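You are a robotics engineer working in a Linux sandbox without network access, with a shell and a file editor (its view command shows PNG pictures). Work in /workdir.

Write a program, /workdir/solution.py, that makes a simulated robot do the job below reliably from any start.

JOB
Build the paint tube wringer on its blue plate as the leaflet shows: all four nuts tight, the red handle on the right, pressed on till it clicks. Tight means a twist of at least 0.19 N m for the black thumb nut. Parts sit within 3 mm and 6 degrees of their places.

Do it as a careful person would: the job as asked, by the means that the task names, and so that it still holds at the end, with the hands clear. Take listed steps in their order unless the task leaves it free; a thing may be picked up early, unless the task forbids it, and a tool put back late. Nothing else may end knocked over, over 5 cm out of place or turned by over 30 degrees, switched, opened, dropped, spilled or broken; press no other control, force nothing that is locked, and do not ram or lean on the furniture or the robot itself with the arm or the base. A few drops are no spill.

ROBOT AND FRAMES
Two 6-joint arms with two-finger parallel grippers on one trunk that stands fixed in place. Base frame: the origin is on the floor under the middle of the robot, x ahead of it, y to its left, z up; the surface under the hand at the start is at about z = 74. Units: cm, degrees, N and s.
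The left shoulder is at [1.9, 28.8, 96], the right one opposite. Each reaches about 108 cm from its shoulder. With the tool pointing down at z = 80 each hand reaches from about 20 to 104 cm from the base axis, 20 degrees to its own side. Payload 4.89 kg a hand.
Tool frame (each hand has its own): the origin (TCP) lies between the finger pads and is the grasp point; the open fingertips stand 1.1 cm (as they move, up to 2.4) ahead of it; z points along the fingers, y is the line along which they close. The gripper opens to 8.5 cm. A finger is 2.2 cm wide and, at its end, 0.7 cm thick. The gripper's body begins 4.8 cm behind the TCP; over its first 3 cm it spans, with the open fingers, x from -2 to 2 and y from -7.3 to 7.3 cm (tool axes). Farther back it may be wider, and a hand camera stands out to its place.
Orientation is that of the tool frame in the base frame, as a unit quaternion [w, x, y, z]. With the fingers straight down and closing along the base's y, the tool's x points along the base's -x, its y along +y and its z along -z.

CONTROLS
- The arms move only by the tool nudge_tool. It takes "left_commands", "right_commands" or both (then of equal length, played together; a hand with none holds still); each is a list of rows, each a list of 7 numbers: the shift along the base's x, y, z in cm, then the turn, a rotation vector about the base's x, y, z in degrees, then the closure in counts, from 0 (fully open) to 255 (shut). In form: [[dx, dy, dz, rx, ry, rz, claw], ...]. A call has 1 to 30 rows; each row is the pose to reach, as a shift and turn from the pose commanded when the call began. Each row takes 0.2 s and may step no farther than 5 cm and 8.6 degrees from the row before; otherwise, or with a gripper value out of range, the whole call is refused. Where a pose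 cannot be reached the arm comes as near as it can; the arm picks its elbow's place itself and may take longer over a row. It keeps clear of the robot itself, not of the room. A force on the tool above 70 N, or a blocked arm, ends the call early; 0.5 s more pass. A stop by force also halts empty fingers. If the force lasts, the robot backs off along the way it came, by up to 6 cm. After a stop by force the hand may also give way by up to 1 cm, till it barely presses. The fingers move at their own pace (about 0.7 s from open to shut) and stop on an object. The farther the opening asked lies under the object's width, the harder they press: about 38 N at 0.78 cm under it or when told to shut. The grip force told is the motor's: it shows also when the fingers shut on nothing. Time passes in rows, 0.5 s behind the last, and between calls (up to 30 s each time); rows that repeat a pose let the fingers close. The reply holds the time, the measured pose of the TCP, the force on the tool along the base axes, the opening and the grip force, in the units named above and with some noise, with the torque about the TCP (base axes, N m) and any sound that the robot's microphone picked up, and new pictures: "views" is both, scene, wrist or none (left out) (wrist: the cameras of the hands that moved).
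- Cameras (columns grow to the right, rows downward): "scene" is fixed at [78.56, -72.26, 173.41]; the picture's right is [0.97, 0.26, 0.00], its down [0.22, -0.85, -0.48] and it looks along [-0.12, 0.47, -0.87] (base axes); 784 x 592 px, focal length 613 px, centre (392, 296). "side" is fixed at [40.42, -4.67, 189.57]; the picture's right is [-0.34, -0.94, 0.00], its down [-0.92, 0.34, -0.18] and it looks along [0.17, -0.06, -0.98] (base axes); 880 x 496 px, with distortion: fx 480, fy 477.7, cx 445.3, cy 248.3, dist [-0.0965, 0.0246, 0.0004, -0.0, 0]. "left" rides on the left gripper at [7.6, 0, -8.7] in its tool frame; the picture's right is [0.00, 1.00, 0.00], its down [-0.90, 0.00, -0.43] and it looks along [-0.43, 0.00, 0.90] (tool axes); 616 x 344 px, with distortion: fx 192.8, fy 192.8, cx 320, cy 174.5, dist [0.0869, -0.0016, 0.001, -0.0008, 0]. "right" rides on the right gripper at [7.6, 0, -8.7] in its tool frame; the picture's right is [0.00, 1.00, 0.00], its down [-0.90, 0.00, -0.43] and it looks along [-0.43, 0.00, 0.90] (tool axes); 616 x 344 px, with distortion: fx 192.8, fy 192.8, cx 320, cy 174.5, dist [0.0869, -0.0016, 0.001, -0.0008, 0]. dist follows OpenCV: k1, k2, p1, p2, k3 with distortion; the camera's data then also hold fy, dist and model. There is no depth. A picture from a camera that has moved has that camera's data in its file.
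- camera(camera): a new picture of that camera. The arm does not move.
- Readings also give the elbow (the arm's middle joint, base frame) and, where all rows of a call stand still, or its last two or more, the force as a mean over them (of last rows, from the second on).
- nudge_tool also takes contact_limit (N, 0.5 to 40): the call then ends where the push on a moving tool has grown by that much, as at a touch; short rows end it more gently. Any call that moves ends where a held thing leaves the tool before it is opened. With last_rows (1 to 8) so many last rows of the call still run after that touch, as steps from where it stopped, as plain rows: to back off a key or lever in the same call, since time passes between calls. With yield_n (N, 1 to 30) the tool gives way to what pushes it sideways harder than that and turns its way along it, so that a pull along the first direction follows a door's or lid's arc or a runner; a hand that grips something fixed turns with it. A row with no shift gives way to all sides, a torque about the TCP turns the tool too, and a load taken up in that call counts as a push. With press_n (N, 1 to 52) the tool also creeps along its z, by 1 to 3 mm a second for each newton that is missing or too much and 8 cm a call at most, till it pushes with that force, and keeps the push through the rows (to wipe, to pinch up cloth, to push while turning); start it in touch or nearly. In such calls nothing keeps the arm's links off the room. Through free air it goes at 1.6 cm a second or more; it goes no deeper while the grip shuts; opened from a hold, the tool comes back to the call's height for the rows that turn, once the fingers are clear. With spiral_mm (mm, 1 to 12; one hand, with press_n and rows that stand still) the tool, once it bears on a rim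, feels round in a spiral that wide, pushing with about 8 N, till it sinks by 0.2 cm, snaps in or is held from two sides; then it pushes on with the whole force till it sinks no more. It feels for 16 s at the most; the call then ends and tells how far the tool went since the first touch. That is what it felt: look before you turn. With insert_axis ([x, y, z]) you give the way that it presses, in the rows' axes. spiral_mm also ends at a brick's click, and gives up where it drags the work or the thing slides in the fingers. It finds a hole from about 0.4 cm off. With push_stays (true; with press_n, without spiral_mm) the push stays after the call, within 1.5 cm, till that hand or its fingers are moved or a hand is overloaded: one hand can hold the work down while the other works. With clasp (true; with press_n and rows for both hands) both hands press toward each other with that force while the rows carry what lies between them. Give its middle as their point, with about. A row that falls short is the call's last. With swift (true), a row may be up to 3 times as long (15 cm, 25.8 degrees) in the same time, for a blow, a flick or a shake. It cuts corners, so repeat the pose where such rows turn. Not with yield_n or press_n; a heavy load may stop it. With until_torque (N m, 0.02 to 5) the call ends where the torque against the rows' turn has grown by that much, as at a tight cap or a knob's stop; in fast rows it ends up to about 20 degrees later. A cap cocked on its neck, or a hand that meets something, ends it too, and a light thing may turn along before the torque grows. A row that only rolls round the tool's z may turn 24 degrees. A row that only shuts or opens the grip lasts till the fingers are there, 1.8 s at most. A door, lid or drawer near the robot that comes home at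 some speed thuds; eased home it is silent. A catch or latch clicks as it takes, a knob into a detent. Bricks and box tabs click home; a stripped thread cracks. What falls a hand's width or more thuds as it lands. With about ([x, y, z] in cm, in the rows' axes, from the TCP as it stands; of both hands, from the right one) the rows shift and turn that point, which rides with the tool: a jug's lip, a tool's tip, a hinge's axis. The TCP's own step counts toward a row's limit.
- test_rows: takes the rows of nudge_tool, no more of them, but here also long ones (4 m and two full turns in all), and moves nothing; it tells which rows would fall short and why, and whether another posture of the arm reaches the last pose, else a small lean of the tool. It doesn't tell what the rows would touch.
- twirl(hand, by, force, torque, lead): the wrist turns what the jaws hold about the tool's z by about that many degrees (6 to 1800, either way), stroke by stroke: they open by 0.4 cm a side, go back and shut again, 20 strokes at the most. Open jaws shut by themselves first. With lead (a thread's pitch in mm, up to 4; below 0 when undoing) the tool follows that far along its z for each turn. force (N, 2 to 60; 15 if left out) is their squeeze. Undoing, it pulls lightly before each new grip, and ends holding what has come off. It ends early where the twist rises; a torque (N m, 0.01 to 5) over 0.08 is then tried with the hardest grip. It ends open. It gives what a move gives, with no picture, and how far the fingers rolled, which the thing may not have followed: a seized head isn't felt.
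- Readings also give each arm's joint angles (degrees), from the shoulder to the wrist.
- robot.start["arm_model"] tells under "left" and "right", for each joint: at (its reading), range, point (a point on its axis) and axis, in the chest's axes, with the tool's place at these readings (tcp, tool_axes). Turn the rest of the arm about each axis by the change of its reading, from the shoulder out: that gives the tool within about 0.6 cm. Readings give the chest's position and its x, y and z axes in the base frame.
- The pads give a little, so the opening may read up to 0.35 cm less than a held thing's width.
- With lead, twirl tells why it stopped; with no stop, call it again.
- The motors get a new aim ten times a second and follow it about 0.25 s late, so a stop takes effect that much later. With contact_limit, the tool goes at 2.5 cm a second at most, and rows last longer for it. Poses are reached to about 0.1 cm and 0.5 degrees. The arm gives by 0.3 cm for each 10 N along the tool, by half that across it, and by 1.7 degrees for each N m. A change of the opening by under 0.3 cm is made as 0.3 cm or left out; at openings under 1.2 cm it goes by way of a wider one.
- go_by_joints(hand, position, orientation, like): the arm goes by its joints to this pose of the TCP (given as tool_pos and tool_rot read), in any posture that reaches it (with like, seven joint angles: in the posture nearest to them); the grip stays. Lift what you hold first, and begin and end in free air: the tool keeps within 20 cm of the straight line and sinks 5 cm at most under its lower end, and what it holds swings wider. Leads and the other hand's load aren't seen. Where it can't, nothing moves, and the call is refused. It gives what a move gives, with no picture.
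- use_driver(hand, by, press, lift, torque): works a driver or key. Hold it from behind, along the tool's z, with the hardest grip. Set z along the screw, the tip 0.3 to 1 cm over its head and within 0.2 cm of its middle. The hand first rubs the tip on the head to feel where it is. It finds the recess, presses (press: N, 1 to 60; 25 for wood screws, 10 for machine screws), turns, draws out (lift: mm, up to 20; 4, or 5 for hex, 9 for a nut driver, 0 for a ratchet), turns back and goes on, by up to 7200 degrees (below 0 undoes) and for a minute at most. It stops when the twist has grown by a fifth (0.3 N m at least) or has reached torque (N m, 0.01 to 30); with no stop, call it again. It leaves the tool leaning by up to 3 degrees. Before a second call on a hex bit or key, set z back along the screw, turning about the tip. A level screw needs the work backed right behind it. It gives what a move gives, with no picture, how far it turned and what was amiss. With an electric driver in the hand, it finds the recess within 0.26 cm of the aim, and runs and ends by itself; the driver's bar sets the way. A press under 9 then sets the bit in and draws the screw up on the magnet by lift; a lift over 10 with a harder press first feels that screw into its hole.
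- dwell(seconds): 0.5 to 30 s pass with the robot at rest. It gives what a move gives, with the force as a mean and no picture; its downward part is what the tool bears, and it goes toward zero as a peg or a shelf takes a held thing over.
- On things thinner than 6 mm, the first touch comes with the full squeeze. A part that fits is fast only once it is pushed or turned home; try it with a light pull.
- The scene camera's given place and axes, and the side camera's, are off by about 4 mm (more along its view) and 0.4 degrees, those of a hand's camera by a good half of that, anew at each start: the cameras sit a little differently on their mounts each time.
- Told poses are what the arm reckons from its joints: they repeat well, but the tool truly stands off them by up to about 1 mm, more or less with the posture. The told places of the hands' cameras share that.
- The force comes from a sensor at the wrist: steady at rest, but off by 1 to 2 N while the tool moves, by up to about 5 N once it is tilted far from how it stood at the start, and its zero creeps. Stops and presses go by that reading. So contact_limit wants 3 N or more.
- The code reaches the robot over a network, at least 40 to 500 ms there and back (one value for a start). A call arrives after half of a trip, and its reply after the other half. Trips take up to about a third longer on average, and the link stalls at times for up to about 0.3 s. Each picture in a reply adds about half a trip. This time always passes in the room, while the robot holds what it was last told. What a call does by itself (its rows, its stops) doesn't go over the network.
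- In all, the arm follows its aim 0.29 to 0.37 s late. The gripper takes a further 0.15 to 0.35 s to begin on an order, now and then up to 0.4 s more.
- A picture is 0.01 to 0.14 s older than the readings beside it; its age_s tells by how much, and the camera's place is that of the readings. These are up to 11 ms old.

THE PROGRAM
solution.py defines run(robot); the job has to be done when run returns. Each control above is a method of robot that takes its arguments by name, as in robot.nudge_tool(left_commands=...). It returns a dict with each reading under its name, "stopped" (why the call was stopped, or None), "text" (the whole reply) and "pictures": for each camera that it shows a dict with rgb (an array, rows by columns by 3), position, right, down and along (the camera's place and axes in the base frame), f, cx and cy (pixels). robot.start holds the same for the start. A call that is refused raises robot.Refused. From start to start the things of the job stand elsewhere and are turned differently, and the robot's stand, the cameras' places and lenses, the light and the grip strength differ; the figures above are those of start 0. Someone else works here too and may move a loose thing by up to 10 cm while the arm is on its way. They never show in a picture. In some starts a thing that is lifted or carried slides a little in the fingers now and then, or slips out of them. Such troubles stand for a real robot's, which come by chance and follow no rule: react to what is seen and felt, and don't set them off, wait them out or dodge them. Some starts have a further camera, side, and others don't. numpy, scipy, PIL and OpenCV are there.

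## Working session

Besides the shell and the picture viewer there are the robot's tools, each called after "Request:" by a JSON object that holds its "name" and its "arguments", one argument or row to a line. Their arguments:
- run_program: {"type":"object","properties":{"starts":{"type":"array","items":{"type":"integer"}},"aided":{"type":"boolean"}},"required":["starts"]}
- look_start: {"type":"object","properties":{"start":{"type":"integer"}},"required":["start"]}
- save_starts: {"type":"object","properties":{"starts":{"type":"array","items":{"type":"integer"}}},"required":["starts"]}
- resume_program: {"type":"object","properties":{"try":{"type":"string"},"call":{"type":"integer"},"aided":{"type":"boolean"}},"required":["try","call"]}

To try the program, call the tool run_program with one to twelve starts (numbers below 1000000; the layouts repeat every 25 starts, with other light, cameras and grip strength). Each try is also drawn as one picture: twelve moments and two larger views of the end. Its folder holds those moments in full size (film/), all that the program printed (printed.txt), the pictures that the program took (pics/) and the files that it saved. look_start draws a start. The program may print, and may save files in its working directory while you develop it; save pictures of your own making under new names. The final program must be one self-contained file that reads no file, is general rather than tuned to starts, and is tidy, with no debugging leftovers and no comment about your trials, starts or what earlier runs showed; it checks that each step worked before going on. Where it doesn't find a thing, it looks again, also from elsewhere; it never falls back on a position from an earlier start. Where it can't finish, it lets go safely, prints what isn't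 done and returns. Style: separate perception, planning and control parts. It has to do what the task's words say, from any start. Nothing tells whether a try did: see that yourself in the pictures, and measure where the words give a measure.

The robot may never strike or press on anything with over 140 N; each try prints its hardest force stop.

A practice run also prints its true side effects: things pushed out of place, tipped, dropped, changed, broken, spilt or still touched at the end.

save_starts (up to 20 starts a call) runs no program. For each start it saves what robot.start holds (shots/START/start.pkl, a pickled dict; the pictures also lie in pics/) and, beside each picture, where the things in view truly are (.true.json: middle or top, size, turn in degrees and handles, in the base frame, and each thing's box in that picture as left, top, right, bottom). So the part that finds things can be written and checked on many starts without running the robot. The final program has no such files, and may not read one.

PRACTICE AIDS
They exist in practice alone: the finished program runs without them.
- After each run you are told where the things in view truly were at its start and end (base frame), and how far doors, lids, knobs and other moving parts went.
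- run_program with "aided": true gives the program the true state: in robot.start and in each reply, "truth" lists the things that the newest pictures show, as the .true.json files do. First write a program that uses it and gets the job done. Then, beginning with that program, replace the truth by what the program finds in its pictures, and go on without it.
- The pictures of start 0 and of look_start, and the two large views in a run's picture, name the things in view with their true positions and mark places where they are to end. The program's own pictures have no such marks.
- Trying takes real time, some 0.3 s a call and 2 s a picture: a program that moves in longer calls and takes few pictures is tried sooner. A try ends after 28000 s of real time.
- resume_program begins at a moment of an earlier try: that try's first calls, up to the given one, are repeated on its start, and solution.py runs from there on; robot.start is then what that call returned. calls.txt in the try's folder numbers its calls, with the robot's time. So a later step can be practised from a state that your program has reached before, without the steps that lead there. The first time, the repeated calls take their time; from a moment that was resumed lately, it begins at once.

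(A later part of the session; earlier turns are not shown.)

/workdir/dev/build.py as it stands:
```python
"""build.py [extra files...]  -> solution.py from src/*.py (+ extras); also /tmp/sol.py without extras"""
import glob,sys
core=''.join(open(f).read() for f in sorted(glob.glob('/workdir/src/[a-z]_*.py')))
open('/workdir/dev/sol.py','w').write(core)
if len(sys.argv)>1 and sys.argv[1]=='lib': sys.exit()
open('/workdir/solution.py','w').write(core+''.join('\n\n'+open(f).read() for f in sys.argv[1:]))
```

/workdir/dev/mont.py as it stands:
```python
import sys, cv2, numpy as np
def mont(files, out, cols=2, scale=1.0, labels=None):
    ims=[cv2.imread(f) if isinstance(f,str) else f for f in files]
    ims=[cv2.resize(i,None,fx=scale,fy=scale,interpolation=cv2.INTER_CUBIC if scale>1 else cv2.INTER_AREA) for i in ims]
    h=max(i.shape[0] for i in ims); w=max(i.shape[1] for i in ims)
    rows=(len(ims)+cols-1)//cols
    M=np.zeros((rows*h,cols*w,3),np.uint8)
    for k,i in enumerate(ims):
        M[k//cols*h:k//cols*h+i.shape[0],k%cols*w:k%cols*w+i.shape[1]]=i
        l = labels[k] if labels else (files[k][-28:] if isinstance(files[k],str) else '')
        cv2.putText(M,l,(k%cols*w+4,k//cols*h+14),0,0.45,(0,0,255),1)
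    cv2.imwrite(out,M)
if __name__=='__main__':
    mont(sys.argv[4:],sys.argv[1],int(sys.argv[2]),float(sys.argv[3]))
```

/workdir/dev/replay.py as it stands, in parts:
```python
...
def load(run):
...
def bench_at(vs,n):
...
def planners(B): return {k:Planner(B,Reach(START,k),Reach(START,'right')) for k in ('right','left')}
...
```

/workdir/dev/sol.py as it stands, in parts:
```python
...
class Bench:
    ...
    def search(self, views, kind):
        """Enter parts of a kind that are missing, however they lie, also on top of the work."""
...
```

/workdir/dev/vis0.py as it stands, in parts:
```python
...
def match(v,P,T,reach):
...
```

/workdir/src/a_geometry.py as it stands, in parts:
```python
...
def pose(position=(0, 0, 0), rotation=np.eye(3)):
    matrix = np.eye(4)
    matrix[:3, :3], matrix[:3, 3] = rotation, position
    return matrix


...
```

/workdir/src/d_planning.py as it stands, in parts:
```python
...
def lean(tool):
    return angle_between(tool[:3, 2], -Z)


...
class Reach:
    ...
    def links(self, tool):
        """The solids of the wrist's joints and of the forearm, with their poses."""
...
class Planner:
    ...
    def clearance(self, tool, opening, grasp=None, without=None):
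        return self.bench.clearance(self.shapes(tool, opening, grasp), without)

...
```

View /tmp/l.png

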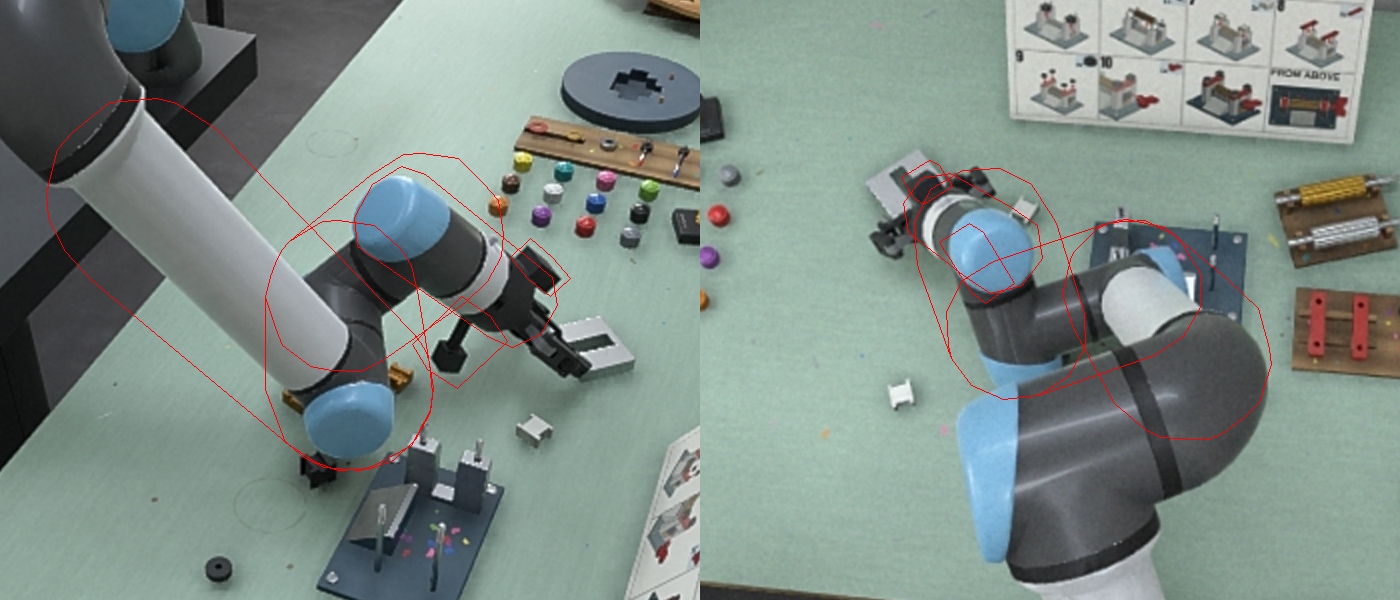

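```bash
cd /workdir/dev; cat t_plan.py | head -60; echo ------; cat t_tumble.py | head -40; cat > t_lean.py <<'E'
from replay import *
import re,time
np.set_printoptions(precision=1,suppress=True,linewidth=200)
for run in ('024_start132','024_start133','024_start136','024_start129'):
    vs=load(run); last=None
    for line in open(f'/workdir/runs/{run}/trace.txt'):
        m=re.match(r'#(\d+) \S+ (.) (\S+) \[([^\]]*)\] yaw\S+ ln(\d+)',line)
        if not m: continue
        n=int(m[1]); prev=[v for v in vs if v.n<=n]
        if not prev or not prev[-1].bench or n-prev[-1].n>2 or prev[-1].side[0]!=m[2]: continue
        v=prev[-1]
        if abs(lean(v.tool)-int(m[5]))>2: continue
        tool=pose(np.array(m[4].split(),float),v.tool[:3,:3])
        if last is not v: B=bench_at(vs,n); last=v
        c=[B.clearance([s],far=3) for s in planners(B)[v.side].reach.links(tool)]
        if min(c)<1 or 'leant' in line: print(run,n,m[3][-30:],'ln',m[5],np.array(c),'LEANT' if 'leant' in line else '')
E
OMP_NUM_THREADS=1 timeout 550 python -u t_lean.py
```

```text
import sys; sys.path.insert(0,'/workdir/dev')
from tools import *
from t_survey import cal as cal0
def bench_of(s):
    f=f'/tmp/bench{s}.pkl'; K={k.name:k for k in PARTS+[BOARD,PLATE,CRADLE]}
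    if not os.path.exists(f):
        vs,th=survey(s)
        R=[v for v in vs if v.side=='right' and v.tag!='lean']; L=[v for v in vs if v.side=='left']
        P=spot(R[:6],[PLATE],74)[0]; m,P.place=calibrate(best_views(R,P,9),shifted(P.place,(0,0,74-P.position[2])),(1,1,.01,3))
        ml,_=calibrate(L,P.place,(.03,.03,.03,.05))
        V=[v.remounted(m if v.side=='right' else ml) for v in vs if v.tag=='survey']
        B=Bench(P); B.take_stock(V)
        lean=[v.remounted(m) for v in vs if v.tag=='lean']
        for i in range(0,len(lean),3):
            g=min((t for t in B.loose if t.kind is NUT),key=lambda t:t.apart(lean[i].tool[:3,3])); g.place=locate(B.unmasked([lean[i],lean[i+2]],g),g).place
        B.floor.update(V+lean,B.things)
        pickle.dump(([(t.kind.name,t.place,t.score) for t in B.fixed],[(t.kind.name,t.place,t.score) for t in B.loose],B.floor,th),open(f,'wb'))
    a,b,F,th=pickle.load(open(f,'rb'))
    a,b=[[Thing(K[n],p,sc) for n,p,sc in l] for l in (a,b)]
    B=Bench(a[0]); B.fixed,B.loose,B.floor=a,b,F
    return B,th
st=pickle.load(open('/workdir/shots/0/start.pkl','rb'))
if __name__=='__main__':
  for s in [int(a) for a in sys.argv[1:]]:
    B,th=bench_of(s); PL={k:Planner(B,Reach(st,k)) for k in ('right','left')}
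    miss=[k.name for k,T,_ in true_poses(th) if not any(x.kind is k and x.apart(T[:3,3])<1 for x in B.loose)]
    print('==',s,[t.kind.name for t in B.fixed],len(B.loose),miss); now=hand_pose((70,-10,95))
    for kind,seat in leaflet_steps():
        t0=time.time(); x=[t for t in B.loose if t.kind is kind][0]; seat=B.plate.place@pose(seat)
        g=PL['right'].grasp_for_seat(x); side='right'; note=''
        if g is None:
            for side in sorted(PL,key=lambda k:x.apart(PL[k].reach.pivot)):
                g=PL[side].grasp_to_shift(x)
                if g: break
        try:
            P=PL[side]; a,b=P.viewpoints(x,now); P.route(now,a,8.5); P.route(a,b,8.5)
            if g is None: note='NO GRASP'
            else:
                G,T=g; P.route(b,backed(T),G.opening); B.loose.remove(x)
                if not G.fit_for_seat:
                    D=P.set_down_pose(G,T,kind.rests[:1]); P.route(shifted(T,2*Z),shifted(D,3*Z),G.width,G); note='relay %s to %s'%(side,D[:2,3].round(0))
                else:
                    D=P.seat_pose(G,seat,T); hv=shifted(D,(0,-3,0) if kind is HANDLE else (0,0,kind.mouth+74-seat[2,3]+1.2)); P.route(shifted(T,2*Z),hv,G.width,G)
                if lean(T)>1 or note or G.opening-G.width<.85 or lean(a)>1: note+=' lean %.0f open+%.1f w%.1f tips %.2f view %.0f'%(lean(T),G.opening-G.width,G.width,tip_ahead(G.width)-G.held[2,3],lean(a))
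        except Trouble as e: note+=' TROUBLE '+str(e)
        if x in B.loose: B.loose.remove(x)
        B.fixed.append(Thing(kind,seat))
        if note or time.time()-t0>3: print('  ',kind.name,x.position.round(0),note,'t%.1f'%(time.time()-t0))
------
import sys; sys.path.insert(0,'/workdir/dev')
from replay import *
from t_plan import bench_of
from collections import Counter
rng=np.random.default_rng(int(sys.argv[1])); res={}
for trial in range(int(sys.argv[2])):
    B,_=bench_of([28,47,30,48][trial%4]); PL=planners(B); steps=leaflet_steps(); k=rng.integers(len(steps))
    if len(sys.argv)>3: k=rng.choice([i for i,s in enumerate(steps) if sys.argv[3] in s[0].name])
    for kind,seat in steps[:k+1]:
        x=[t for t in B.loose if t.kind is kind][0]; B.loose.remove(x); B.fixed.append(Thing(kind,B.plate.place@pose(seat)))
    B.fixed.pop(); rest=kind.rests[rng.integers(len(kind.rests))]
    for _ in range(200):
        u=rng.random()*.8; p=(1-u)*x.position+u*B.plate.position+rng.normal(size=3)*3; p[2]=B.level+kind.height(rest)
        T=pose(p,turn(rng.random()*360*Z)@rest)
        if B.clearance([(kind.solid,shifted(T,.2*Z))])>.25: break
    x=Thing(kind,T); B.loose.append(x); t0=time.time(); log=[]; tilt0=round(kind.tilt(T))
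    for n in range(6):
        if PL['right'].grasp_for_seat(x): log.append('ok'); break
        for side in sorted(PL,key=lambda s:x.apart(PL[s].reach.pivot)):
            g=PL[side].grasp_to_shift(x)
            if g: break
        if not g: log.append('FAIL near=%.1f'%B.clearance([(kind.solid,shifted(x.place,.01*Z))],x,far=9) ); break
        B.loose.remove(x); D=PL[side].set_down_pose(g[0],g[1],kind.lays); x=Thing(kind,D@g[0].held); B.loose.append(x); log.append('%s%d(%d,%d)'%(side[0],round(kind.tilt(x.place)),round(lean(g[1])),round(lean(D))))
    dt=time.time()-t0; res.setdefault((kind.name,tilt0),[]).append(len(log)-1 if log[-1]=='ok' else -1)
    if log[-1]!='ok' or dt>6: print(kind.name,tilt0,p6(T),log,'t%.1f'%dt)
for k in sorted(res): print(k,dict(Counter(res[k])))
024_start132 1014 fetch>shift>pick_up>look ln 60 [-1.1 -0.8] 
024_start132 1015 hift>pick_up>settle>creep>move ln 60 [-1.2 -1. ] 
024_start132 1016 fetch>shift>pick_up>feel ln 60 [-0.3 -0.4] LEANT
024_start133 99 fetch>shift>pick_up>feel ln 45 [0.4 0.6] LEANT
024_start133 110 fetch>shift>pick_up>feel ln 40 [-0.4 -0. ] LEANT
024_start133 124 fetch>shift>pick_up>look ln 45 [-0.4 -0.5] LEANT
024_start133 125 ch>shift>pick_up>lift_out>move ln 45 [0.5 0.6] LEANT
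024_start136 192 >set_down>lower_and_leave>feel ln 61 [0.8 0.9] LEANT
024_start136 193 wn>lower_and_leave>let_go>grip ln 61 [0.8 0.9] 
024_start129 371 fetch>shift>pick_up>look ln 60 [-0. -0.] 
```

```bash
cd /workdir/dev; ls /tmp/bench*.pkl; head -8 tools.py; mkdir -p /tmp/old && cp *.py /tmp/old/ && cat src_024/[a-z]_*.py > /tmp/old/sol.py && sed -i "s#/workdir/dev#/tmp/old#" /tmp/old/*.py; export OMP_NUM_THREADS=1; (cd /tmp/old; timeout 560 python -u t_tumble.py 5 150 > /tmp/tum_old.txt 2>&1 &) ; timeout 560 python -u t_tumble.py 5 150 > /tmp/tum_new.txt 2>&1; sleep 5; echo OLD; cut -c1-200 /tmp/tum_old.txt; echo NEW; cut -c1-200 /tmp/tum_new.txt
```

```text
/tmp/bench28.pkl
/tmp/bench30.pkl
/tmp/bench47.pkl
/tmp/bench48.pkl
import sys,pickle,json,glob,os,time
sys.path.insert(0,'/workdir/dev')
from sol import *
import sol
from mont import mont
np.set_printoptions(precision=3,suppress=True,linewidth=170)
def draw(v,items,k=4,crop=None,pad=12,gamma=.75,size=None,covers=()):
    us=[seen_edges(v,S,inverse(v.camera)@T)[1] for S,T in items]
OLD
thumb nut 180 [ 81.2  -31.72  74.65 143.11 109.18  -0.  ] ['r90(55,35)', 'r0(60,30)', 'ok'] t6.8
thumb nut 180 [ 84.75 -35.77  74.65 -98.73 150.5    0.  ] ['r90(45,45)', 'r0(60,30)', 'ok'] t7.9
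thumb nut 180 [ 74.76 -31.71  74.65 101.13 148.9   -0.  ] ['r90(55,35)', 'r0(55,35)', 'ok'] t6.8
thumb nut 180 [ 72.5  -24.49  74.65   7.97 179.82  -0.  ] ['r90(55,35)', 'r0(60,30)', 'ok'] t6.6
thumb nut 180 [ 64.08 -26.33  74.65 143.04 109.27  -0.  ] ['r90(60,30)', 'r0(30,60)', 'ok'] t8.0
('black spacer', 0) {0: 5, 1: 2}
('black spacer', 90) {1: 14}
('bronze block', 0) {0: 3, 1: 1}
('bronze block', 90) {2: 5, 1: 5}
('bronze block', 180) {3: 1, 2: 1}
('cheek', 0) {0: 3}
('cheek', 90) {2: 8, 1: 7}
('cheek', 180) {3: 2, 2: 4}
('gold roller', 0) {0: 7}
('red bar', 0) {0: 7, 1: 2}
('red bar', 90) {1: 8, 2: 1}
('red handle', 0) {0: 5, 1: 3}
('silver roller', 0) {0: 7}
('thumb nut', 0) {0: 2}
('thumb nut', 90) {1: 21, 2: 2}
('thumb nut', 180) {2: 5}
('white block', 0) {0: 1}
('white block', 90) {1: 4, 2: 7, 3: 1}
('white block', 180) {2: 4, 3: 2}
NEW
thumb nut 180 [ 84.75 -35.77  74.65 -98.73 150.5    0.  ] ['r90(45,45)', 'r0(60,30)', 'ok'] t10.2
thumb nut 90 [ 84.98 -30.52  75.16 -70.83  68.28  70.83] ['r45(5,40)', 'ok'] t6.1
thumb nut 180 [ 74.76 -31.71  74.65 101.13 148.9   -0.  ] ['r90(55,35)', 'r0(55,35)', 'ok'] t8.2
thumb nut 180 [ 72.5  -24.49  74.65   7.97 179.82  -0.  ] ['r90(55,35)', 'r0(60,30)', 'ok'] t7.4
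('black spacer', 0) {0: 5, 1: 2}
('black spacer', 90) {1: 14}
('bronze block', 0) {0: 3, 1: 1}
('bronze block', 90) {2: 5, 1: 5}
('bronze block', 180) {3: 1, 2: 1}
('cheek', 0) {0: 3}
('cheek', 90) {2: 8, 1: 7}
('cheek', 180) {3: 2, 2: 4}
('gold roller', 0) {0: 7}
('red bar', 0) {0: 7, 1: 2}
('red bar', 90) {1: 8, 2: 1}
('red handle', 0) {0: 5, 1: 3}
('silver roller', 0) {0: 7}
('thumb nut', 0) {0: 2}
('thumb nut', 90) {1: 21, 2: 2}
('thumb nut', 180) {2: 5}
('white block', 0) {0: 1}
('white block', 90) {1: 4, 2: 7, 3: 1}
('white block', 180) {2: 4, 3: 2}
```

```bash
cd /workdir; python - <<'E'
import glob,re,ast,collections
c=collections.Counter(); runs=collections.defaultdict(set)
for f in sorted(glob.glob('runs/0[12]*/trace.txt')):
    if int(f[5:8])<14: continue
    for l in open(f):
        m=re.search(r" w [\d.]+ (\[.*\])$",l.strip())
        if m:
            for t in ast.literal_eval(m[1]):
                k=re.sub(r'-?[\d.]+','N',t)[:105]; c[k]+=1; runs[k].add(f[5:8]+'_'+f.split('start')[1].split('/')[0])
for k,v in c.most_common(): print(v,len(runs[k]),k,sorted(runs[k])[-4:] if len(runs[k])<12 else '')
E
```

```text
3239 5 hardest press of base, trunk or arm so far: N N ['020_111', '024_132', '024_133', '024_136']
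3108 4 stops so far: N ['019_108', '020_111', '024_133', '024_136']
1343 66 stopped in row N (right hand): the force on the tool changed by as much as was asked; the commanded pose  
981 62 fingers rolled: N 
981 62 strokes: N 
434 62 stopped: the twist at the wrist rose to the torque asked for 
125 44 heard: thud 
91 44 stopped in row N (left hand): the force on the tool changed by as much as was asked; the commanded pose n 
59 27 stopped in row N (right hand): the held thing left the tool; the commanded pose is now the measured one 
55 55 heard: snap 
49 24 the right tool went since the first touch: [N, N, N] 
41 24 stopped in row N (right hand): it sank and bears again, or is held from two sides; the commanded pose is  
19 6 the right forearm leant on something, up to N N ['021_126', '024_132', '024_133', '024_136']
13 13 stopped: it has come off its thread and is still held 
12 1 right hand out of reach, approached as far as the arm can: row N (row N: joint N at its end (N is at the  ['018_97']
7 7 stopped in row N (left hand): the held thing left the tool; the commanded pose is now the measured one ['018_97', '020_113', '020_118', '021_124']
3 3 stopped in row N (right hand): the arm was blocked (forearm on something outside); the commanded pose is  ['020_111', '024_133', '024_136']
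2 1 stopped in row N (right hand): the arm was blocked; the commanded pose is now the measured one ['019_108']
1 1 heard: thud, thud ['019_97']
1 1 heard: thud, thud, thud ['024_130']
```

```bash
cd /workdir; grep -n "out of reach" runs/018_start97/trace.txt | cut -c1-300 | head -14; n=$(grep -n "out of reach" runs/018_start97/trace.txt | head -1 | cut -d: -f1); sed -n "$((n-8)),$((n+6))p" runs/018_start97/trace.txt | cut -c1-220
```

```text
1337:#921 2549s r recover>withdraw>move [70.37 -7.64 83.89] yaw60 ln50 F [-1.8 -1.4  0.9] w 3.23 ['right hand out of reach, approached as far as the arm can: row 1 (row 1: joint 3 at its end (1 is at the shoul']
1339:#922 2550s r recover>withdraw>move [70.41 -7.46 84.02] yaw60 ln50 F [-1.6 -1.4  0.3] w 3.23 ['right hand out of reach, approached as far as the arm can: row 1 (row 1: joint 3 at its end (1 is at the shoul']
1341:#923 2551s r recover>withdraw>move [70.4  -7.4  84.24] yaw60 ln49 F [-1.7 -1.1  0.5] w 3.23 ['right hand out of reach, approached as far as the arm can: row 1 (row 1: joint 3 at its end (1 is at the shoul']
1343:#924 2552s r recover>withdraw>move [70.4  -7.31 84.33] yaw60 ln49 F [-2.4 -0.9  0.7] w 3.23 ['right hand out of reach, approached as far as the arm can: row 1 (row 1: joint 3 at its end (1 is at the shoul']
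1345:#925 2553s r recover>withdraw>move [70.32 -7.18 84.56] yaw60 ln49 F [-1.6 -1.4  0.4] w 3.23 ['right hand out of reach, approached as far as the arm can: row 1 (row 1: joint 3 at its end (1 is at the shoul']
1347:#926 2554s r recover>withdraw>move [70.31 -7.09 84.62] yaw60 ln49 F [-2.  -1.   0.5] w 3.23 ['right hand out of reach, approached as far as the arm can: row 1 (row 1: joint 3 at its end (1 is at the shoul']
1349:#927 2555s r recover>withdraw>move [70.31 -6.97 84.78] yaw60 ln49 F [-1.7 -1.1  0.3] w 3.23 ['right hand out of reach, approached as far as the arm can: row 1 (row 1: joint 3 at its end (1 is at the shoul']
1351:#928 2556s r recover>withdraw>move [70.37 -6.87 84.96] yaw61 ln49 F [-1.9 -1.3  0.6] w 3.23 ['right hand out of reach, approached as far as the arm can: row 1 (row 1: joint 3 at its end (1 is at the shoul']
1353:#929 2557s r recover>withdraw>move [70.36 -6.77 85.15] yaw61 ln48 F [-1.9 -0.9  0.3] w 3.23 ['right hand out of reach, approached as far as the arm can: row 1 (row 1: joint 3 at its end (1 is at the shoul']
1355:#930 2558s r recover>withdraw>move [70.35 -6.68 85.34] yaw61 ln48 F [-2.  -0.5 -0.1] w 3.23 ['right hand out of reach, approached as far as the arm can: row 1 (row 1: joint 3 at its end (1 is at the shoul']
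1357:#931 2559s r recover>withdraw>move [70.35 -6.62 85.46] yaw61 ln48 F [-2.4 -0.8  0. ] w 3.23 ['right hand out of reach, approached as far as the arm can: row 1 (row 1: joint 3 at its end (1 is at the shoul']
1359:#932 2560s r recover>withdraw>move [70.36 -6.45 85.65] yaw61 ln48 F [-1.9 -1.1  0.4] w 3.23 ['right hand out of reach, approached as far as the arm can: row 1 (row 1: joint 3 at its end (1 is at the shoul']
   = in_fingers thumb nut d[-0.11 -0.    0.2 ] r[-0.    1.05  0.  ] hits0.73 TRUE-[-0.12  0.03  0.03] tilt 180 cpu0.0
#915 2534s r fetch>pick_up>lift>move [ 64.77 -21.33  78.78] yaw-0 ln40 F [-0.8  0.3 -0.7] w 2.44 
   = set_down_pose [  66.01  -15.26   76.46   66.73 -115.59   31.13] cpu0.6
#916 2539s r fetch>set_down>go>move [ 66.   -15.21  79.47] yaw60 ln50 F [-1.6 -1.   0.3] w 2.44 
#917 2540s r fetch>set_down>look [ 66.   -15.22  79.47] yaw60 ln50 F [-1.7 -1.   0.4] w 2.44 
#918 2544s r fetch>set_down>lower_and_leave>feel [ 66.06 -15.23  76.39] yaw60 ln50 F [-1.7 -1.1  1.2] w 2.44 ['stopped in row 15 (right hand): the force on the tool changed by as much as was asked; the commanded pose now
#919 2545s r fetch>set_down>lower_and_leave>let_go>grip [ 66.06 -15.23  76.39] yaw60 ln50 F [-1.6 -1.1  0.7] w 3.23 
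#920 2548s r fetch>set_down>lower_and_leave>withdraw>move [70.39 -7.6  83.79] yaw60 ln50 F [-2.  -1.2  1.1] w 3.23 
#921 2549s r recover>withdraw>move [70.37 -7.64 83.89] yaw60 ln50 F [-1.8 -1.4  0.9] w 3.23 ['right hand out of reach, approached as far as the arm can: row 1 (row 1: joint 3 at its end (1 is at the shoul']
   ! TROUBLE the right arm fell short (None)
#922 2550s r recover>withdraw>move [70.41 -7.46 84.02] yaw60 ln50 F [-1.6 -1.4  0.3] w 3.23 ['right hand out of reach, approached as far as the arm can: row 1 (row 1: joint 3 at its end (1 is at the shoul']
   ! TROUBLE the right arm fell short (None)
#923 2551s r recover>withdraw>move [70.4  -7.4  84.24] yaw60 ln49 F [-1.7 -1.1  0.5] w 3.23 ['right hand out of reach, approached as far as the arm can: row 1 (row 1: joint 3 at its end (1 is at the shoul']
   ! TROUBLE the right arm fell short (None)
#924 2552s r recover>withdraw>move [70.4  -7.31 84.33] yaw60 ln49 F [-2.4 -0.9  0.7] w 3.23 ['right hand out of reach, approached as far as the arm can: row 1 (row 1: joint 3 at its end (1 is at the shoul']
```

```bash
cd /workdir; python dev/build.py lib && python dev/lint.py; python dev/build.py; wc solution.py; grep -n -i -E "truth|debug|pickle|open\(|trial|start [0-9]|sab|TODO|_note|imwrite" solution.py; awk 'length>100' solution.py; sed -n '1,/^class Floor/p' src/c_perception.py
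```

```text
unused: ['run']
undefined: {'slack'}
1303 101 for solid, point, along in ((WRIST_JOINTS, wrist, back), (FOREARM, joint, to_elbow))]
2277 lines
  2276  12061 103208 solution.py
676:        trials = [sightings(value + 1e-3 * step) for step in np.eye(len(spread))]
682:                slopes = [((view.pixels(apply(trial[index][2], points)) - pixels) * normals).sum(1)
683:                          for trial in trials]
876:            for trial in (nudged(place, step), nudged(place, -step)):
877:                if (score := colour_score(views, kind, trial)) > best:
878:                    best, place = score, trial
1609:        usable = (spare > 1.5) & (spots[:, 0] < plate[0] + 2) & (to_plate < 40)
1612:        for point in spots[usable][np.argsort(costs[usable])]:
                for solid, point, along in ((WRIST_JOINTS, wrist, back), (FOREARM, joint, to_elbow))]


# ======================================================================================
# Perception
# ======================================================================================

class View:
    """A picture with its camera; for a hand's camera also the tool's pose and opening."""

    def __init__(self, picture, camera, tool=None, opening=None):
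        self.picture, self.camera, self.tool, self.opening = picture, camera, tool, opening
        self.rgb = picture["rgb"]
        self.focal = np.array([picture["f"], picture.get("fy", picture["f"])])
        self.centre = np.array([picture["cx"], picture["cy"]])
        self.distortion = np.array(picture.get("dist", np.zeros(5)), float)
        self.size = np.array(self.rgb.shape[1::-1])

    @staticmethod
    def told_camera(picture):
        axes = np.column_stack([picture["right"], picture["down"], picture["along"]])
        return pose(picture["position"], Rotation.from_matrix(axes).as_matrix())

    @classmethod
    def from_hand(cls, picture, position, mount, opening):
        tool = pose(position, (cls.told_camera(picture) @ inverse(CAMERA_MOUNT))[:3, :3])
        return cls(picture, tool @ mount, tool, opening)

    def remounted(self, mount):
        """The same view, given a better estimate of the camera's place on its hand."""
        return View(self.picture, self.tool @ mount, self.tool, self.opening)

    @property
    def eye(self):
        return self.camera[:3, 3]

    def _distort(self, flat):
        k1, k2, p1, p2, k3 = self.distortion
        x, y = flat[..., 0], flat[..., 1]
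        r2 = x * x + y * y
        gain = 1 + r2 * (k1 + r2 * (k2 + r2 * k3)) + 2 * p1 * y + 2 * p2 * x
        return np.stack([x * gain + p2 * r2, y * gain + p1 * r2], -1)

    def pixels(self, local):
        """Where points given in the camera's frame show."""
        flat = local[..., :2] / np.maximum(local[..., 2:], 0.01)
        return self._distort(np.clip(flat, -2, 2)) * self.focal + self.centre

    def project(self, points):
        return self.pixels(apply(inverse(self.camera), points))

    def rays(self, pixels):
        flat = wanted = (np.asarray(pixels, float) - self.centre) / self.focal
        for _ in range(25):
            flat = flat + 0.7 * (wanted - self._distort(flat))
        return unit(np.insert(flat, 2, 1.0, axis=-1)) @ self.camera[:3, :3].T

    def at_height(self, pixels, height):
        rays = self.rays(pixels)
        return self.eye + rays * (height - self.eye[2]) / np.minimum(rays[..., 2:], -1e-3)

    def outline(self, pieces, margin=None):
        """A mask of the pixels that convex pieces cover, and the window that it stands for.

        The window is the whole picture or, with a margin, the pieces' surroundings.
        """
        pixels = self.project(np.vstack(pieces))
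        low, high = np.zeros(2, int), self.size
        if margin is not None:
            low = np.clip(pixels.min(0).astype(int) - margin, 0, self.size - 1)
            high = np.clip(pixels.max(0).astype(int) + margin + 2, low + 1, self.size)
        mask = np.zeros((high - low)[::-1], np.uint8)
        pixels = np.round((pixels - low) * 16).astype(np.int32)
        for piece in np.split(pixels, np.cumsum([len(piece) for piece in pieces[:-1]], dtype=int)):
            cv2.fillConvexPoly(mask, cv2.convexHull(piece), 1, shift=4)
        return mask, np.s_[low[1]:high[1], low[0]:high[0]]

    def scale(self, point):
        """Pixels per cm at a point."""
        return self.focal[0] / max((point - self.eye) @ self.camera[:3, 2], 1.0)

    @cached_property
    def smooth(self):
        return cv2.GaussianBlur(self.rgb.astype(np.float32), (0, 0), 0.6)

    @cached_property
    def hidden(self):
        """A mask of the pixels that the fingers cover."""
        if self.tool is None:
            return np.zeros(self.size[::-1], np.uint8)
        mask, _ = self.outline(finger_solid(round(self.opening, 1)).placed(self.tool))
        mask[-22:] = 1
        return cv2.dilate(mask, np.ones((5, 5), np.uint8))

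    @cached_property
    def colours(self):
        """For each colour, how well each pixel has it (0 to 1), judged against the green table."""
        log = np.log(self.smooth + 6)
        red, blue, light = log[..., 0] - log[..., 1], log[..., 2] - log[..., 1], log.mean(-1)
        free = self.hidden == 0
        table = free & (light > 4.2) & (abs(red + 0.12) < 0.17) & (abs(blue + 0.12) < 0.17)
        if table.sum() > 100:
            table &= red + blue < np.percentile((red + blue)[table], 5) + 0.06
            red, blue, light = (layer - np.median(layer[table]) for layer in (red, blue, light))
        plain = rise(red, 0.27, 0.2) * rise(red, -0.12, -0.05) * rise(abs(blue - 0.04), 0.22, 0.15)
        neutral = plain * rise(red + blue, 0.06, 0.12)
        dark = np.maximum(neutral * rise(light, -0.4, -0.55), plain * rise(light, -0.7, -0.9))
        maps = {
            "table": rise(np.hypot(red, blue), 0.07, 0.04) * rise(light, -0.9, -0.7),
            "grey": neutral * rise(light, -0.62, -0.45),
            "black": dark * rise(blue - red, 0.12, 0.06),
            "yellow": rise(blue, -0.33, -0.48) * rise(red, 0.1, 0.18),
            "red": rise(red, 0.55, 0.75) * rise(blue, -0.45, -0.3),
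            "wood": rise(red, 0.14, 0.22) * rise(blue, -0.06, -0.13),
            "blue": rise(blue - red, 0.12, 0.25),
        }
        return {name: (layer * free).astype(np.float32) for name, layer in maps.items()}

    def behind(self, things, height):
        """The view with those parts of the things hidden too that rise above a height."""
        pieces = [np.maximum(piece, (-np.inf, -np.inf, height))
                  for thing in things for piece in thing.pieces if piece[:, 2].max() > height]
        if not pieces:
            return self
        view = copy.copy(self)
        view.hidden = self.hidden | cv2.dilate(self.outline(pieces)[0], np.ones((3, 3)))
        view.colours = {name: layer * (view.hidden == 0) for name, layer in self.colours.items()}
        return view

    def shows(self, pixels, margin=4):
        """Which of these places lie in the picture and are not hidden."""
        inside = ((pixels >= margin) & (pixels < self.size - margin)).all(-1)
        return inside & (sample(self.hidden, pixels, cv2.INTER_NEAREST) == 0)

    def nearest_edges(self, pixels, normals, reach):
        """For each pixel, the offset to the best edge along its normal, and its strength."""
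        steps = np.arange(-reach - 1, reach + 1.01, 0.5)
        lines = pixels[:, None] + steps[:, None] * normals[:, None]
        along = normals[:, None, ::-1] * (1, -1)
        profile = sum(sample(self.smooth, lines + k * along, cv2.INTER_CUBIC) for k in (-1, 0, 1))
        slope = np.linalg.norm(profile[:, 2:] - profile[:, :-2], axis=-1) / 3
        before, here, after, steps = slope[:, :-2], slope[:, 1:-1], slope[:, 2:], steps[2:-2]
        peaks = (here >= before) & (here > after)
        merit = peaks * np.sqrt(here) * np.exp(-0.5 * (steps / (0.8 * reach)) ** 2)
        best = np.arange(len(pixels)), merit.argmax(1)
        bend = np.minimum(before[best] - 2 * here[best] + after[best], -1e-6)
        offsets = steps[best[1]] + np.clip(0.25 * (before[best] - after[best]) / bend, -0.5, 0.5)
        return offsets, here[best] * peaks[best]


def rise(values, start, end):
    return np.clip((values - start) / (end - start), 0, 1)


def sample(image, pixels, interpolation=cv2.INTER_LINEAR):
    """The image's values at an array of pixels."""
    shape = pixels.shape[:-1] + image.shape[2:]
    if pixels.size == 0:
        return np.zeros(shape, image.dtype)
    grid = pixels.reshape(len(pixels), -1, 2).astype(np.float32)
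    return cv2.remap(image, grid, None, interpolation).reshape(shape)


# ---- Fitting solids to the edges in pictures ----

FAINT_EDGE, CLEAR_EDGE = 5, 25


def seen_edges(view, solid, local):
    """The solid's edge points that the view shows, with their pixels and normals there.

    local is the solid's pose in the camera's frame.
    """
    points, tangents = solid.visible_edges(inverse(local)[:3, 3])
    pixels = view.pixels(apply(local, points))
    along = unit(view.pixels(apply(local, points + 0.01 * tangents)) - pixels)
    shown = view.shows(pixels)
    return points[shown], pixels[shown], along[shown, ::-1] * (1, -1)


def align(sightings, spread, reaches=(4, 2.5, 1.5, 1.5)):
    """The parameters that bring solids onto the edges in their pictures.

    sightings(parameters) lists the arguments of seen_edges for each solid and view; spread
    tells how far from zero each parameter is expected to be.
    """
    spread = np.asarray(spread, float)
    value = np.zeros(len(spread))
    for reach in reaches:
        trials = [sightings(value + 1e-3 * step) for step in np.eye(len(spread))]
        rows = []
        for index, (view, solid, local) in enumerate(sightings(value)):
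            points, pixels, normals = seen_edges(view, solid, local)
            if len(points):
                offsets, strength = view.nearest_edges(pixels, normals, reach)
                slopes = [((view.pixels(apply(trial[index][2], points)) - pixels) * normals).sum(1)
                          for trial in trials]
                weights = np.minimum(strength / CLEAR_EDGE, 1) * (strength > FAINT_EDGE)
                rows.append(np.c_[np.transpose(slopes) / 1e-3, offsets, weights])
        if not rows:
            break
        rows = np.vstack(rows)
        slopes, offsets, weights = rows[:, :-2], rows[:, -2], rows[:, -1]
        step = np.zeros(len(spread))
        for scale in np.geomspace(reach, 0.2 * reach, 8):
            trust = weights ** 2 / (1 + ((offsets - slopes @ step) / scale) ** 2)
            step = np.linalg.solve(slopes.T * trust @ slopes + np.diag(spread ** -2),
                                   slopes.T * trust @ offsets - value / spread ** 2)
        value = value + step
    return value


def fit(views, solid, place, spread, axes=np.eye(3), **options):
    """The solid's pose, refined; spread is given along and about the columns of axes."""
    def moved(step):
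        return nudged(place, np.r_[axes @ step[:3], axes @ step[3:]])

    def sightings(step):
        return [(view, solid, inverse(view.camera) @ moved(step)) for view in views]

    return moved(align(sightings, np.maximum(spread, 1e-5), **options))


def edge_hits(views, solid, place):
    """For each visible point of the solid's edges, how well it lies on an edge of the picture."""
    hits = [np.zeros(0)]
    for view in views:
        points, pixels, normals = seen_edges(view, solid, inverse(view.camera) @ place)
        if len(points):
            offsets, strength = view.nearest_edges(pixels, normals, 2)
            hits.append(np.exp(-0.5 * (offsets / 0.7) ** 2) * np.clip(strength / 12, 0, 1) ** 2)
    return np.concatenate(hits)


def pads_alone(views):
    """A view of the open fingers, with the changing table behind them averaged away."""
    rgb = np.mean([view.rgb for view in views], axis=0).astype(np.uint8)
    return View({**views[0].picture, "rgb": rgb}, np.eye(4)), pad_solid(views[0].opening)


def rough_mount(views):
    """The camera's place on its hand, from the finger pads alone."""
    view, pads = pads_alone(views)
    offsets = itertools.product((-0.3, 0, 0.3), (-0.3, 0, 0.3), (-1.2, -0.6, 0, 0.6, 1.2))
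    places = [fit([view], pads, inverse(CAMERA_MOUNT @ pose(offset)), [0.3, 0.3, 0.5, 0, 0, 0])
              for offset in offsets]
    return inverse(max(places, key=lambda place: edge_hits([view], pads, place).mean()))


def calibrate(views, mount, plate, doubt):
    """The camera's place on its hand and the plate's pose, refined on the plate and the pads.

    doubt tells how far off the plate may be along x, y and z and in its turn.
    """
    def unpack(values):
        return (mount @ pose(values[:3], turn(values[3:6])),
                nudged(plate, np.r_[values[6:9], 0, 0, values[9]]))

    def sightings(values):
        camera, place = unpack(values)
        return [(*pads, inverse(camera))] + [
            (view, PLATE_MARKS, inverse(view.tool @ camera) @ place) for view in views]

    pads = pads_alone(views)
    return unpack(align(sightings, [0.2] * 3 + [0.4] * 3 + list(doubt), (4, 3, 2, 1.5, 1.5)))


def calibrate_either_way(views, mount, plate):
    """The same for a roughly known plate, whose ramp may be on either side."""
    def evidence(found):
        return rated([view.remounted(found[0]) for view in views], PLATE, found[1]).evidence

    return max((calibrate(views, mount, plate @ pose(rotation=turn(yaw * Z)), (1, 1, 0.1, 3))
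                for yaw in (0, 180)), key=evidence)


# ---- Finding things by colour and outline ----

def patches(kind, place):
    """The colours by which a thing is known, each with the convex pieces that show it."""
    pieces = kind.solid.placed(place)
    if kind is CHEEK:  # its sides mirror the table
        return [("grey", [np.c_[p[:, :2], np.full(len(p), p[:, 2].max())] for p in pieces])]
    if kind is GOLD:
        ends = [cylinder(0.42, 1, *span, sides=8) for span in ((-8.4, -4.1), (4.1, 6.7))]
        return [("yellow", pieces[:1]), ("grey", [apply(place, end) for end in ends])]
    if kind in (PLATE, BOARD):
        return [(kind.colour, pieces[:1])]
    return [(kind.colour, pieces)]


def colour_match(view, kind, place, slide=0):
    """How well the view has the thing's colour within its outline and not around it (up to 1).

    The outline may slide by some cm; the thing's pose for the best match is given too.
    None stands for a thing that the view doesn't show.
    """
    scale = view.scale(place[:3, 3])
    ring, slide = int(np.clip(0.5 * scale, 2, 6)), int(slide * scale)
    total = area = shown = 0
    for colour, pieces in patches(kind, place):
        inside, window = view.outline(pieces, ring + slide)
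        if min(inside.shape) < 3:
            return None, place
        kernel = 2 * inside.astype(np.float32) - cv2.dilate(inside, np.ones((2 * ring + 1,) * 2))
        layer = cv2.copyMakeBorder(view.colours[colour][window], *[slide] * 4, cv2.BORDER_CONSTANT)
        total = total + cv2.matchTemplate(layer, kernel, cv2.TM_CCORR)
        area += inside.sum()
        shown += (inside > view.hidden[window]).sum()
    framed = abs(view.project(apply(place, kind.solid.corners)) / view.size - 0.5).max(1) < 0.5
    if shown < 0.5 * area or area < 12 or framed.mean() < 0.85:
        return None, place
    if slide:
        row, column = np.unravel_index(total.argmax(), total.shape)
        middle = np.vstack(patches(kind, place)[0][1]).mean(0)
        moved = view.at_height(view.project(middle) + (column - slide, row - slide), middle[2])
        place = shifted(place, moved - middle)
    return total.max() / shown, place


def blobs(view, kind, place):
    """Where the kind's colour shows in blobs that could be a thing lying as at place."""
    pieces = patches(kind, place)[0][1]
    middle = np.vstack(pieces).mean(0)
    size = cv2.contourArea(cv2.convexHull(np.vstack(pieces)[:, :2].astype(np.float32)))
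    mask = (view.colours[kind.colour] > 0.5).astype(np.uint8)
    _, _, stats, centres = cv2.connectedComponentsWithStats(mask)
    keep = np.flatnonzero(stats[1:, cv2.CC_STAT_AREA] >= 10) + 1
    points = view.at_height(centres[keep], middle[2])
    for point, area in zip(points, stats[keep, cv2.CC_STAT_AREA]):
        if in_work_area(point) and 0.15 < area / view.scale(point) ** 2 / size < 6:
            yield point


def in_work_area(point):
    return 33 < point[0] < 120 and -85 < point[1] < 55


def guesses(view, kind, rests, level, wanted):
    """Rough poses of things of a kind in one view, at places that `wanted` accepts."""
    half_turn = any(np.allclose(symmetry, HALF_TURNS[2]) for symmetry in kind.symmetries)
    step = np.clip(40 / kind.solid.radius, 6, 15)
    found = []
    for rest in rests:
        lying = pose((0, 0, level + kind.height(rest)), rest)
        yaws = np.arange(0, 180 if half_turn and abs(rest[2, 2]) > 0.9 else 360, step)
        if kind is NUT and abs(rest[2, 2]) > 0.9:
            yaws = [0]
        for point in filter(wanted, blobs(view, kind, lying)):
            slide = 3.0 if kind is CHEEK else 0.4 + 0.25 * kind.solid.radius
            tries = [colour_match(view, kind, pose((*point[:2], 0), turn(yaw * Z)) @ lying, slide)
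                     for yaw in yaws]
            scores = np.array([score or 0 for score, _ in tries])
            peaks = (scores >= np.roll(scores, 1)) & (scores >= np.roll(scores, -1))
            for index in sorted(np.flatnonzero(peaks), key=lambda i: -scores[i])[:4]:
                if scores[index] > max(0.3, scores.max() - 0.12):
                    found.append(Thing(kind, tries[index][1], scores[index]))
    return found


def colour_score(views, kind, place):
    return np.mean([colour_match(view, kind, place)[0] or 0 for view in views])


def best_views(views, thing, count=3):
    shown = [view for view in views if colour_match(view, thing.kind, thing.place)[0] is not None]
    return sorted(shown, key=lambda view: thing.apart(view.eye))[:count]


def edge_solid(kind):
    return PLATE_MARKS if kind is PLATE else kind.solid


def rated(views, kind, place):
    """The thing, scored by how well the views bear it out in colour and edges."""
    views = best_views(views, Thing(kind, place), len(views))
    if not views:
        return Thing(kind, place, 0.0, 0.0)
    colour = max(colour_score(views, kind, place), 0)
    hits = edge_hits(views, edge_solid(kind), place)
    return Thing(kind, place, np.sqrt(colour * hits.sum() / max(len(hits), 40)),
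                 np.sqrt(colour) * (hits - 0.35).sum())


def climb(views, kind, place, steps):
    """The pose, moved by such steps and parts of them to where the views have its colour best."""
    best = colour_score(views, kind, place)
    for share in (1, 1, 0.5, 0.25):
        for step in share * np.diag(steps)[np.flatnonzero(steps)]:
            for trial in (nudged(place, step), nudged(place, -step)):
                if (score := colour_score(views, kind, trial)) > best:
                    best, place = score, trial
                    break
    return place


def alike(a, b, distance, angle):
    """Whether two things lie so nearly the same way."""
    if a.kind is not b.kind or a.apart(b.position) > distance:
        return False
    axis = a.kind.round_about
    return any(angle > (turn_between(twin, b.place) if axis is None else
                        angle_between(twin[:3, :3] @ axis, b.place[:3, :3] @ axis))
               for twin in a.kind.alike(a.place))


def is_seated(thing, seat):
    """Whether a part that needs no screwing or pressing lies in its seat."""
    return seat.kind not in (NUT, HANDLE) and alike(thing, seat, 0.25, 6)


def overlap(a, b):
    """Whether two things cover much of each other, seen from above."""
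    hulls = [cv2.convexHull(apply(thing.place, thing.kind.solid.corners)[:, :2].astype(np.float32))
             for thing in (a, b)]
    return cv2.intersectConvexConvex(*hulls)[0] > 0.35 * min(map(cv2.contourArea, hulls))


def spot(views, kinds, table, wanted=in_work_area, tumbled=False):
    """Things of these kinds that the views show, the surest first."""
    rough = [(guess, view) for kind in kinds for view in views
             for guess in guesses(view, kind, kind.rests if tumbled else kind.rests[:1],
                                  table + (0.3 if tumbled else kind.stored_at), wanted)]
    tried, found = [], []
    for guess, view in sorted(rough, key=lambda pair: pair[0].apart(pair[1].eye)):
        done = tried + [thing for thing in found if thing.score > 0.55]
        if any(alike(guess, other, 0.7, 20) for other in done):
            continue
        tried.append(guess)
        kind, near = guess.kind, best_views(views, guess) or [view]
        place = guess.place
        loose = 0.4 if tumbled or kind is NUT else 0
        if loose:
            place = at_best_height(near, guess, view.eye, (-0.6, 4.5 if tumbled else 0.9))
        if colour_score(near, kind, place) > 0.2:
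            place = climb(near, kind, place, [0.3, 0.3, loose, 0, 0, 15 / kind.solid.radius])
            place = fit(near, edge_solid(kind), place, [0.5, 0.5, loose + 0.05, 0, 0, 8],
                        reaches=(3, 2, 1.5))
            found.append(rated(near, kind, place))
    surest = []
    for thing in sorted(found, key=lambda thing: -thing.score - 0.02 * thing.kind.solid.radius):
        if thing.score > 0.25 and not any(overlap(thing, other) for other in surest):
            surest.append(thing)
    return sorted(surest, key=lambda thing: -thing.score)


def at_best_height(views, thing, eye, span):
    """The thing's pose, moved along the line of sight from the eye to where all views agree."""
    sight = (thing.position - eye) / (thing.position - eye)[2]
    places = [shifted(thing.place, lift * sight) for lift in sorted(np.arange(*span, 0.3), key=abs)]
    return max(places, key=lambda place: colour_score(views, thing.kind, place))


# ---- Looking closely at one thing ----

FAINT_TINT = 0.035


def refined(views, kind, place):
    """The thing at the nearest pose that fits the views; level, unless it clearly leans."""
    def fitted(start, lean):
        start = climb(views, kind, start, [0.25, 0.25, 0.25, lean, lean, swivel])
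        place = fit(views, kind.solid, start, [0.3, 0.3, 0.3, lean, lean, swivel])
        return rated(views, kind, place)

    swivel = min(20 / kind.solid.radius, 8)
    level = kind.levelled(place, within=3)
    leaning = fitted(place, swivel)
    if level is None:
        level = kind.levelled(leaning.place, within=1.5 * swivel)
    if level is None:
        return leaning
    level = fitted(level, 0)
    return leaning if leaning.evidence > 1.1 * level.evidence else level


def attitudes(kind):
    """Rotations spread over all the ways that a thing of the kind can lie."""
    height = np.linspace(0.99, -0.99, 100)
    around = np.arange(100) * np.pi * (3 - np.sqrt(5))
    directions = np.c_[np.cos(around), np.sin(around), height / np.sqrt(1 - height ** 2)]
    if kind.round_about is not None:
        return [swing(kind.round_about, direction) for direction in directions]
    return [turn(yaw * Z) @ swing(direction, Z) for direction in directions[::2]
            for yaw in range(0, 360, 20)]


def likeliest(views, kind, places, count):
    """Of many rough poses, the few unlike ones that the views' colours favour."""
    chosen = []
    for place in sorted(places, key=lambda place: -colour_score(views, kind, place)):
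        if not any(alike(Thing(kind, place), Thing(kind, other), 1, 25) for other in chosen):
            chosen.append(place)
        if len(chosen) == count:
            break
    return chosen


def long_end(views, place):
    """How clearly the gold roller's dull, splined end shows by its tint against both its sides."""
    axis = apply(place, np.outer(np.linspace(-8.1, -7.0, 6), Y))
    contrasts = []
    for view in views:
        aside = 0.7 * unit(np.cross(axis[0] - view.eye, place[:3, 1]))
        pixels = view.project(axis + np.array([0, -1, 1])[:, None, None] * aside)
        if view.shows(pixels).mean() > 0.5:
            middle, *sides = np.log(sample(view.smooth, pixels) + 6).mean(1)
            contrasts.append(min(np.linalg.norm(step - 0.9 * step.mean())
                                 for step in middle - sides))
    return np.mean(contrasts or [FAINT_TINT])


def right_way_round(views, thing):
    """The thing; the gold roller is turned end for end if its long end shows on the other side."""
    turned = thing.place @ pose(rotation=HALF_TURNS[2])
    if thing.kind is GOLD and long_end(views, turned) > long_end(views, thing.place):
        return replace(thing, place=turned)
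    return thing


def locate(views, guess):
    """The exact pose of a thing that two close views show about where it is guessed.

    It is tried as guessed, lying in each of its ways, and leaning in any way.
    """
    kind = guess.kind
    best = refined(views, kind, guess.place)
    for _ in range(2):
        middle = best.position
        tries = [place for rest in kind.rests for place in likeliest(
            views, kind, [pose(middle, turn(yaw * Z) @ rest) for yaw in range(0, 360, 15)], 3)]
        tries += likeliest(views, kind, [pose(middle, way) for way in attitudes(kind)], 8)
        best = max([best] + [refined(views, kind, place) for place in tries],
                   key=lambda thing: thing.evidence)
        if not 0.3 < best.score < 0.68:
            break
    return right_way_round(views, best)


def in_column(views, seat, top):
    """The part as the views best show it in its seat, or on its way there from a height."""
    tries = [refined(views, seat.kind, shifted(seat.place, lift * Z))
             for lift in np.arange(0, top + 0.4 - seat.position[2], 0.4)]
    return right_way_round(views, max(tries, key=lambda thing: thing.evidence))


def lacks_hole(views, thing):
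    """Whether no dark hole shows where one faces the camera, as in a lid that looks like a nut."""
    darkness = []
    for view, (centre, normal, radius) in itertools.product(views, thing.kind.solid.holes):
        middle, facing = apply(thing.place, centre), thing.place[:3, :3] @ normal
        if unit(view.eye - middle) @ facing > 0.6:
            points = np.vstack([middle, middle + 1.8 * radius * spokes_round(facing)])
            inside, *around = sample(view.smooth, view.project(points)).mean(1) + 6
            darkness.append(np.log(np.median(around) / inside))
    return max(darkness, default=1) < 0.4


def seen_again(views, thing):
    """The thing as newer views show it, if it has stayed about where it was."""
    place = fit(views, thing.kind.solid, thing.place, [0.15, 0.15, 0.01, 0, 0, 1.5],
                reaches=(3, 2, 1.5))
    hits = edge_hits(views, thing.kind.solid, place)
    return Thing(thing.kind, place, hits.sum() / max(len(hits), 40))


def in_fingers(view, kind, held):
    """The pose in the tool's frame of a part that is held about so."""
    place = fit([view], kind.solid, view.tool @ held, [0.3, 0.03, 0.3, 0.3, 4, 0.3],
                view.tool[:3, :3], reaches=(4, 3, 2, 1.5))
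    return inverse(view.tool) @ place


def slide(view, kind, before):
    """How far a held part has slid along the fingers, judged across the line of sight."""
    fits = [in_fingers(view, kind, shifted(before, down * Z)) for down in (0, 0.35, 0.7, 1.05)]
    hits = [edge_hits([view], kind.solid, view.tool @ held).sum() for held in fits]
    now = fits[np.argmax(np.multiply(hits, (1.15, 1, 1, 1)))]
    sight = unit(now[:3, 3] - apply(inverse(view.tool), view.eye))
    across = unit(Z - sight[2] * sight)
    return (now[:3, 3] - before[:3, 3]) @ across / across[2]


# ---- What is known of the table ----

class Floor:
```

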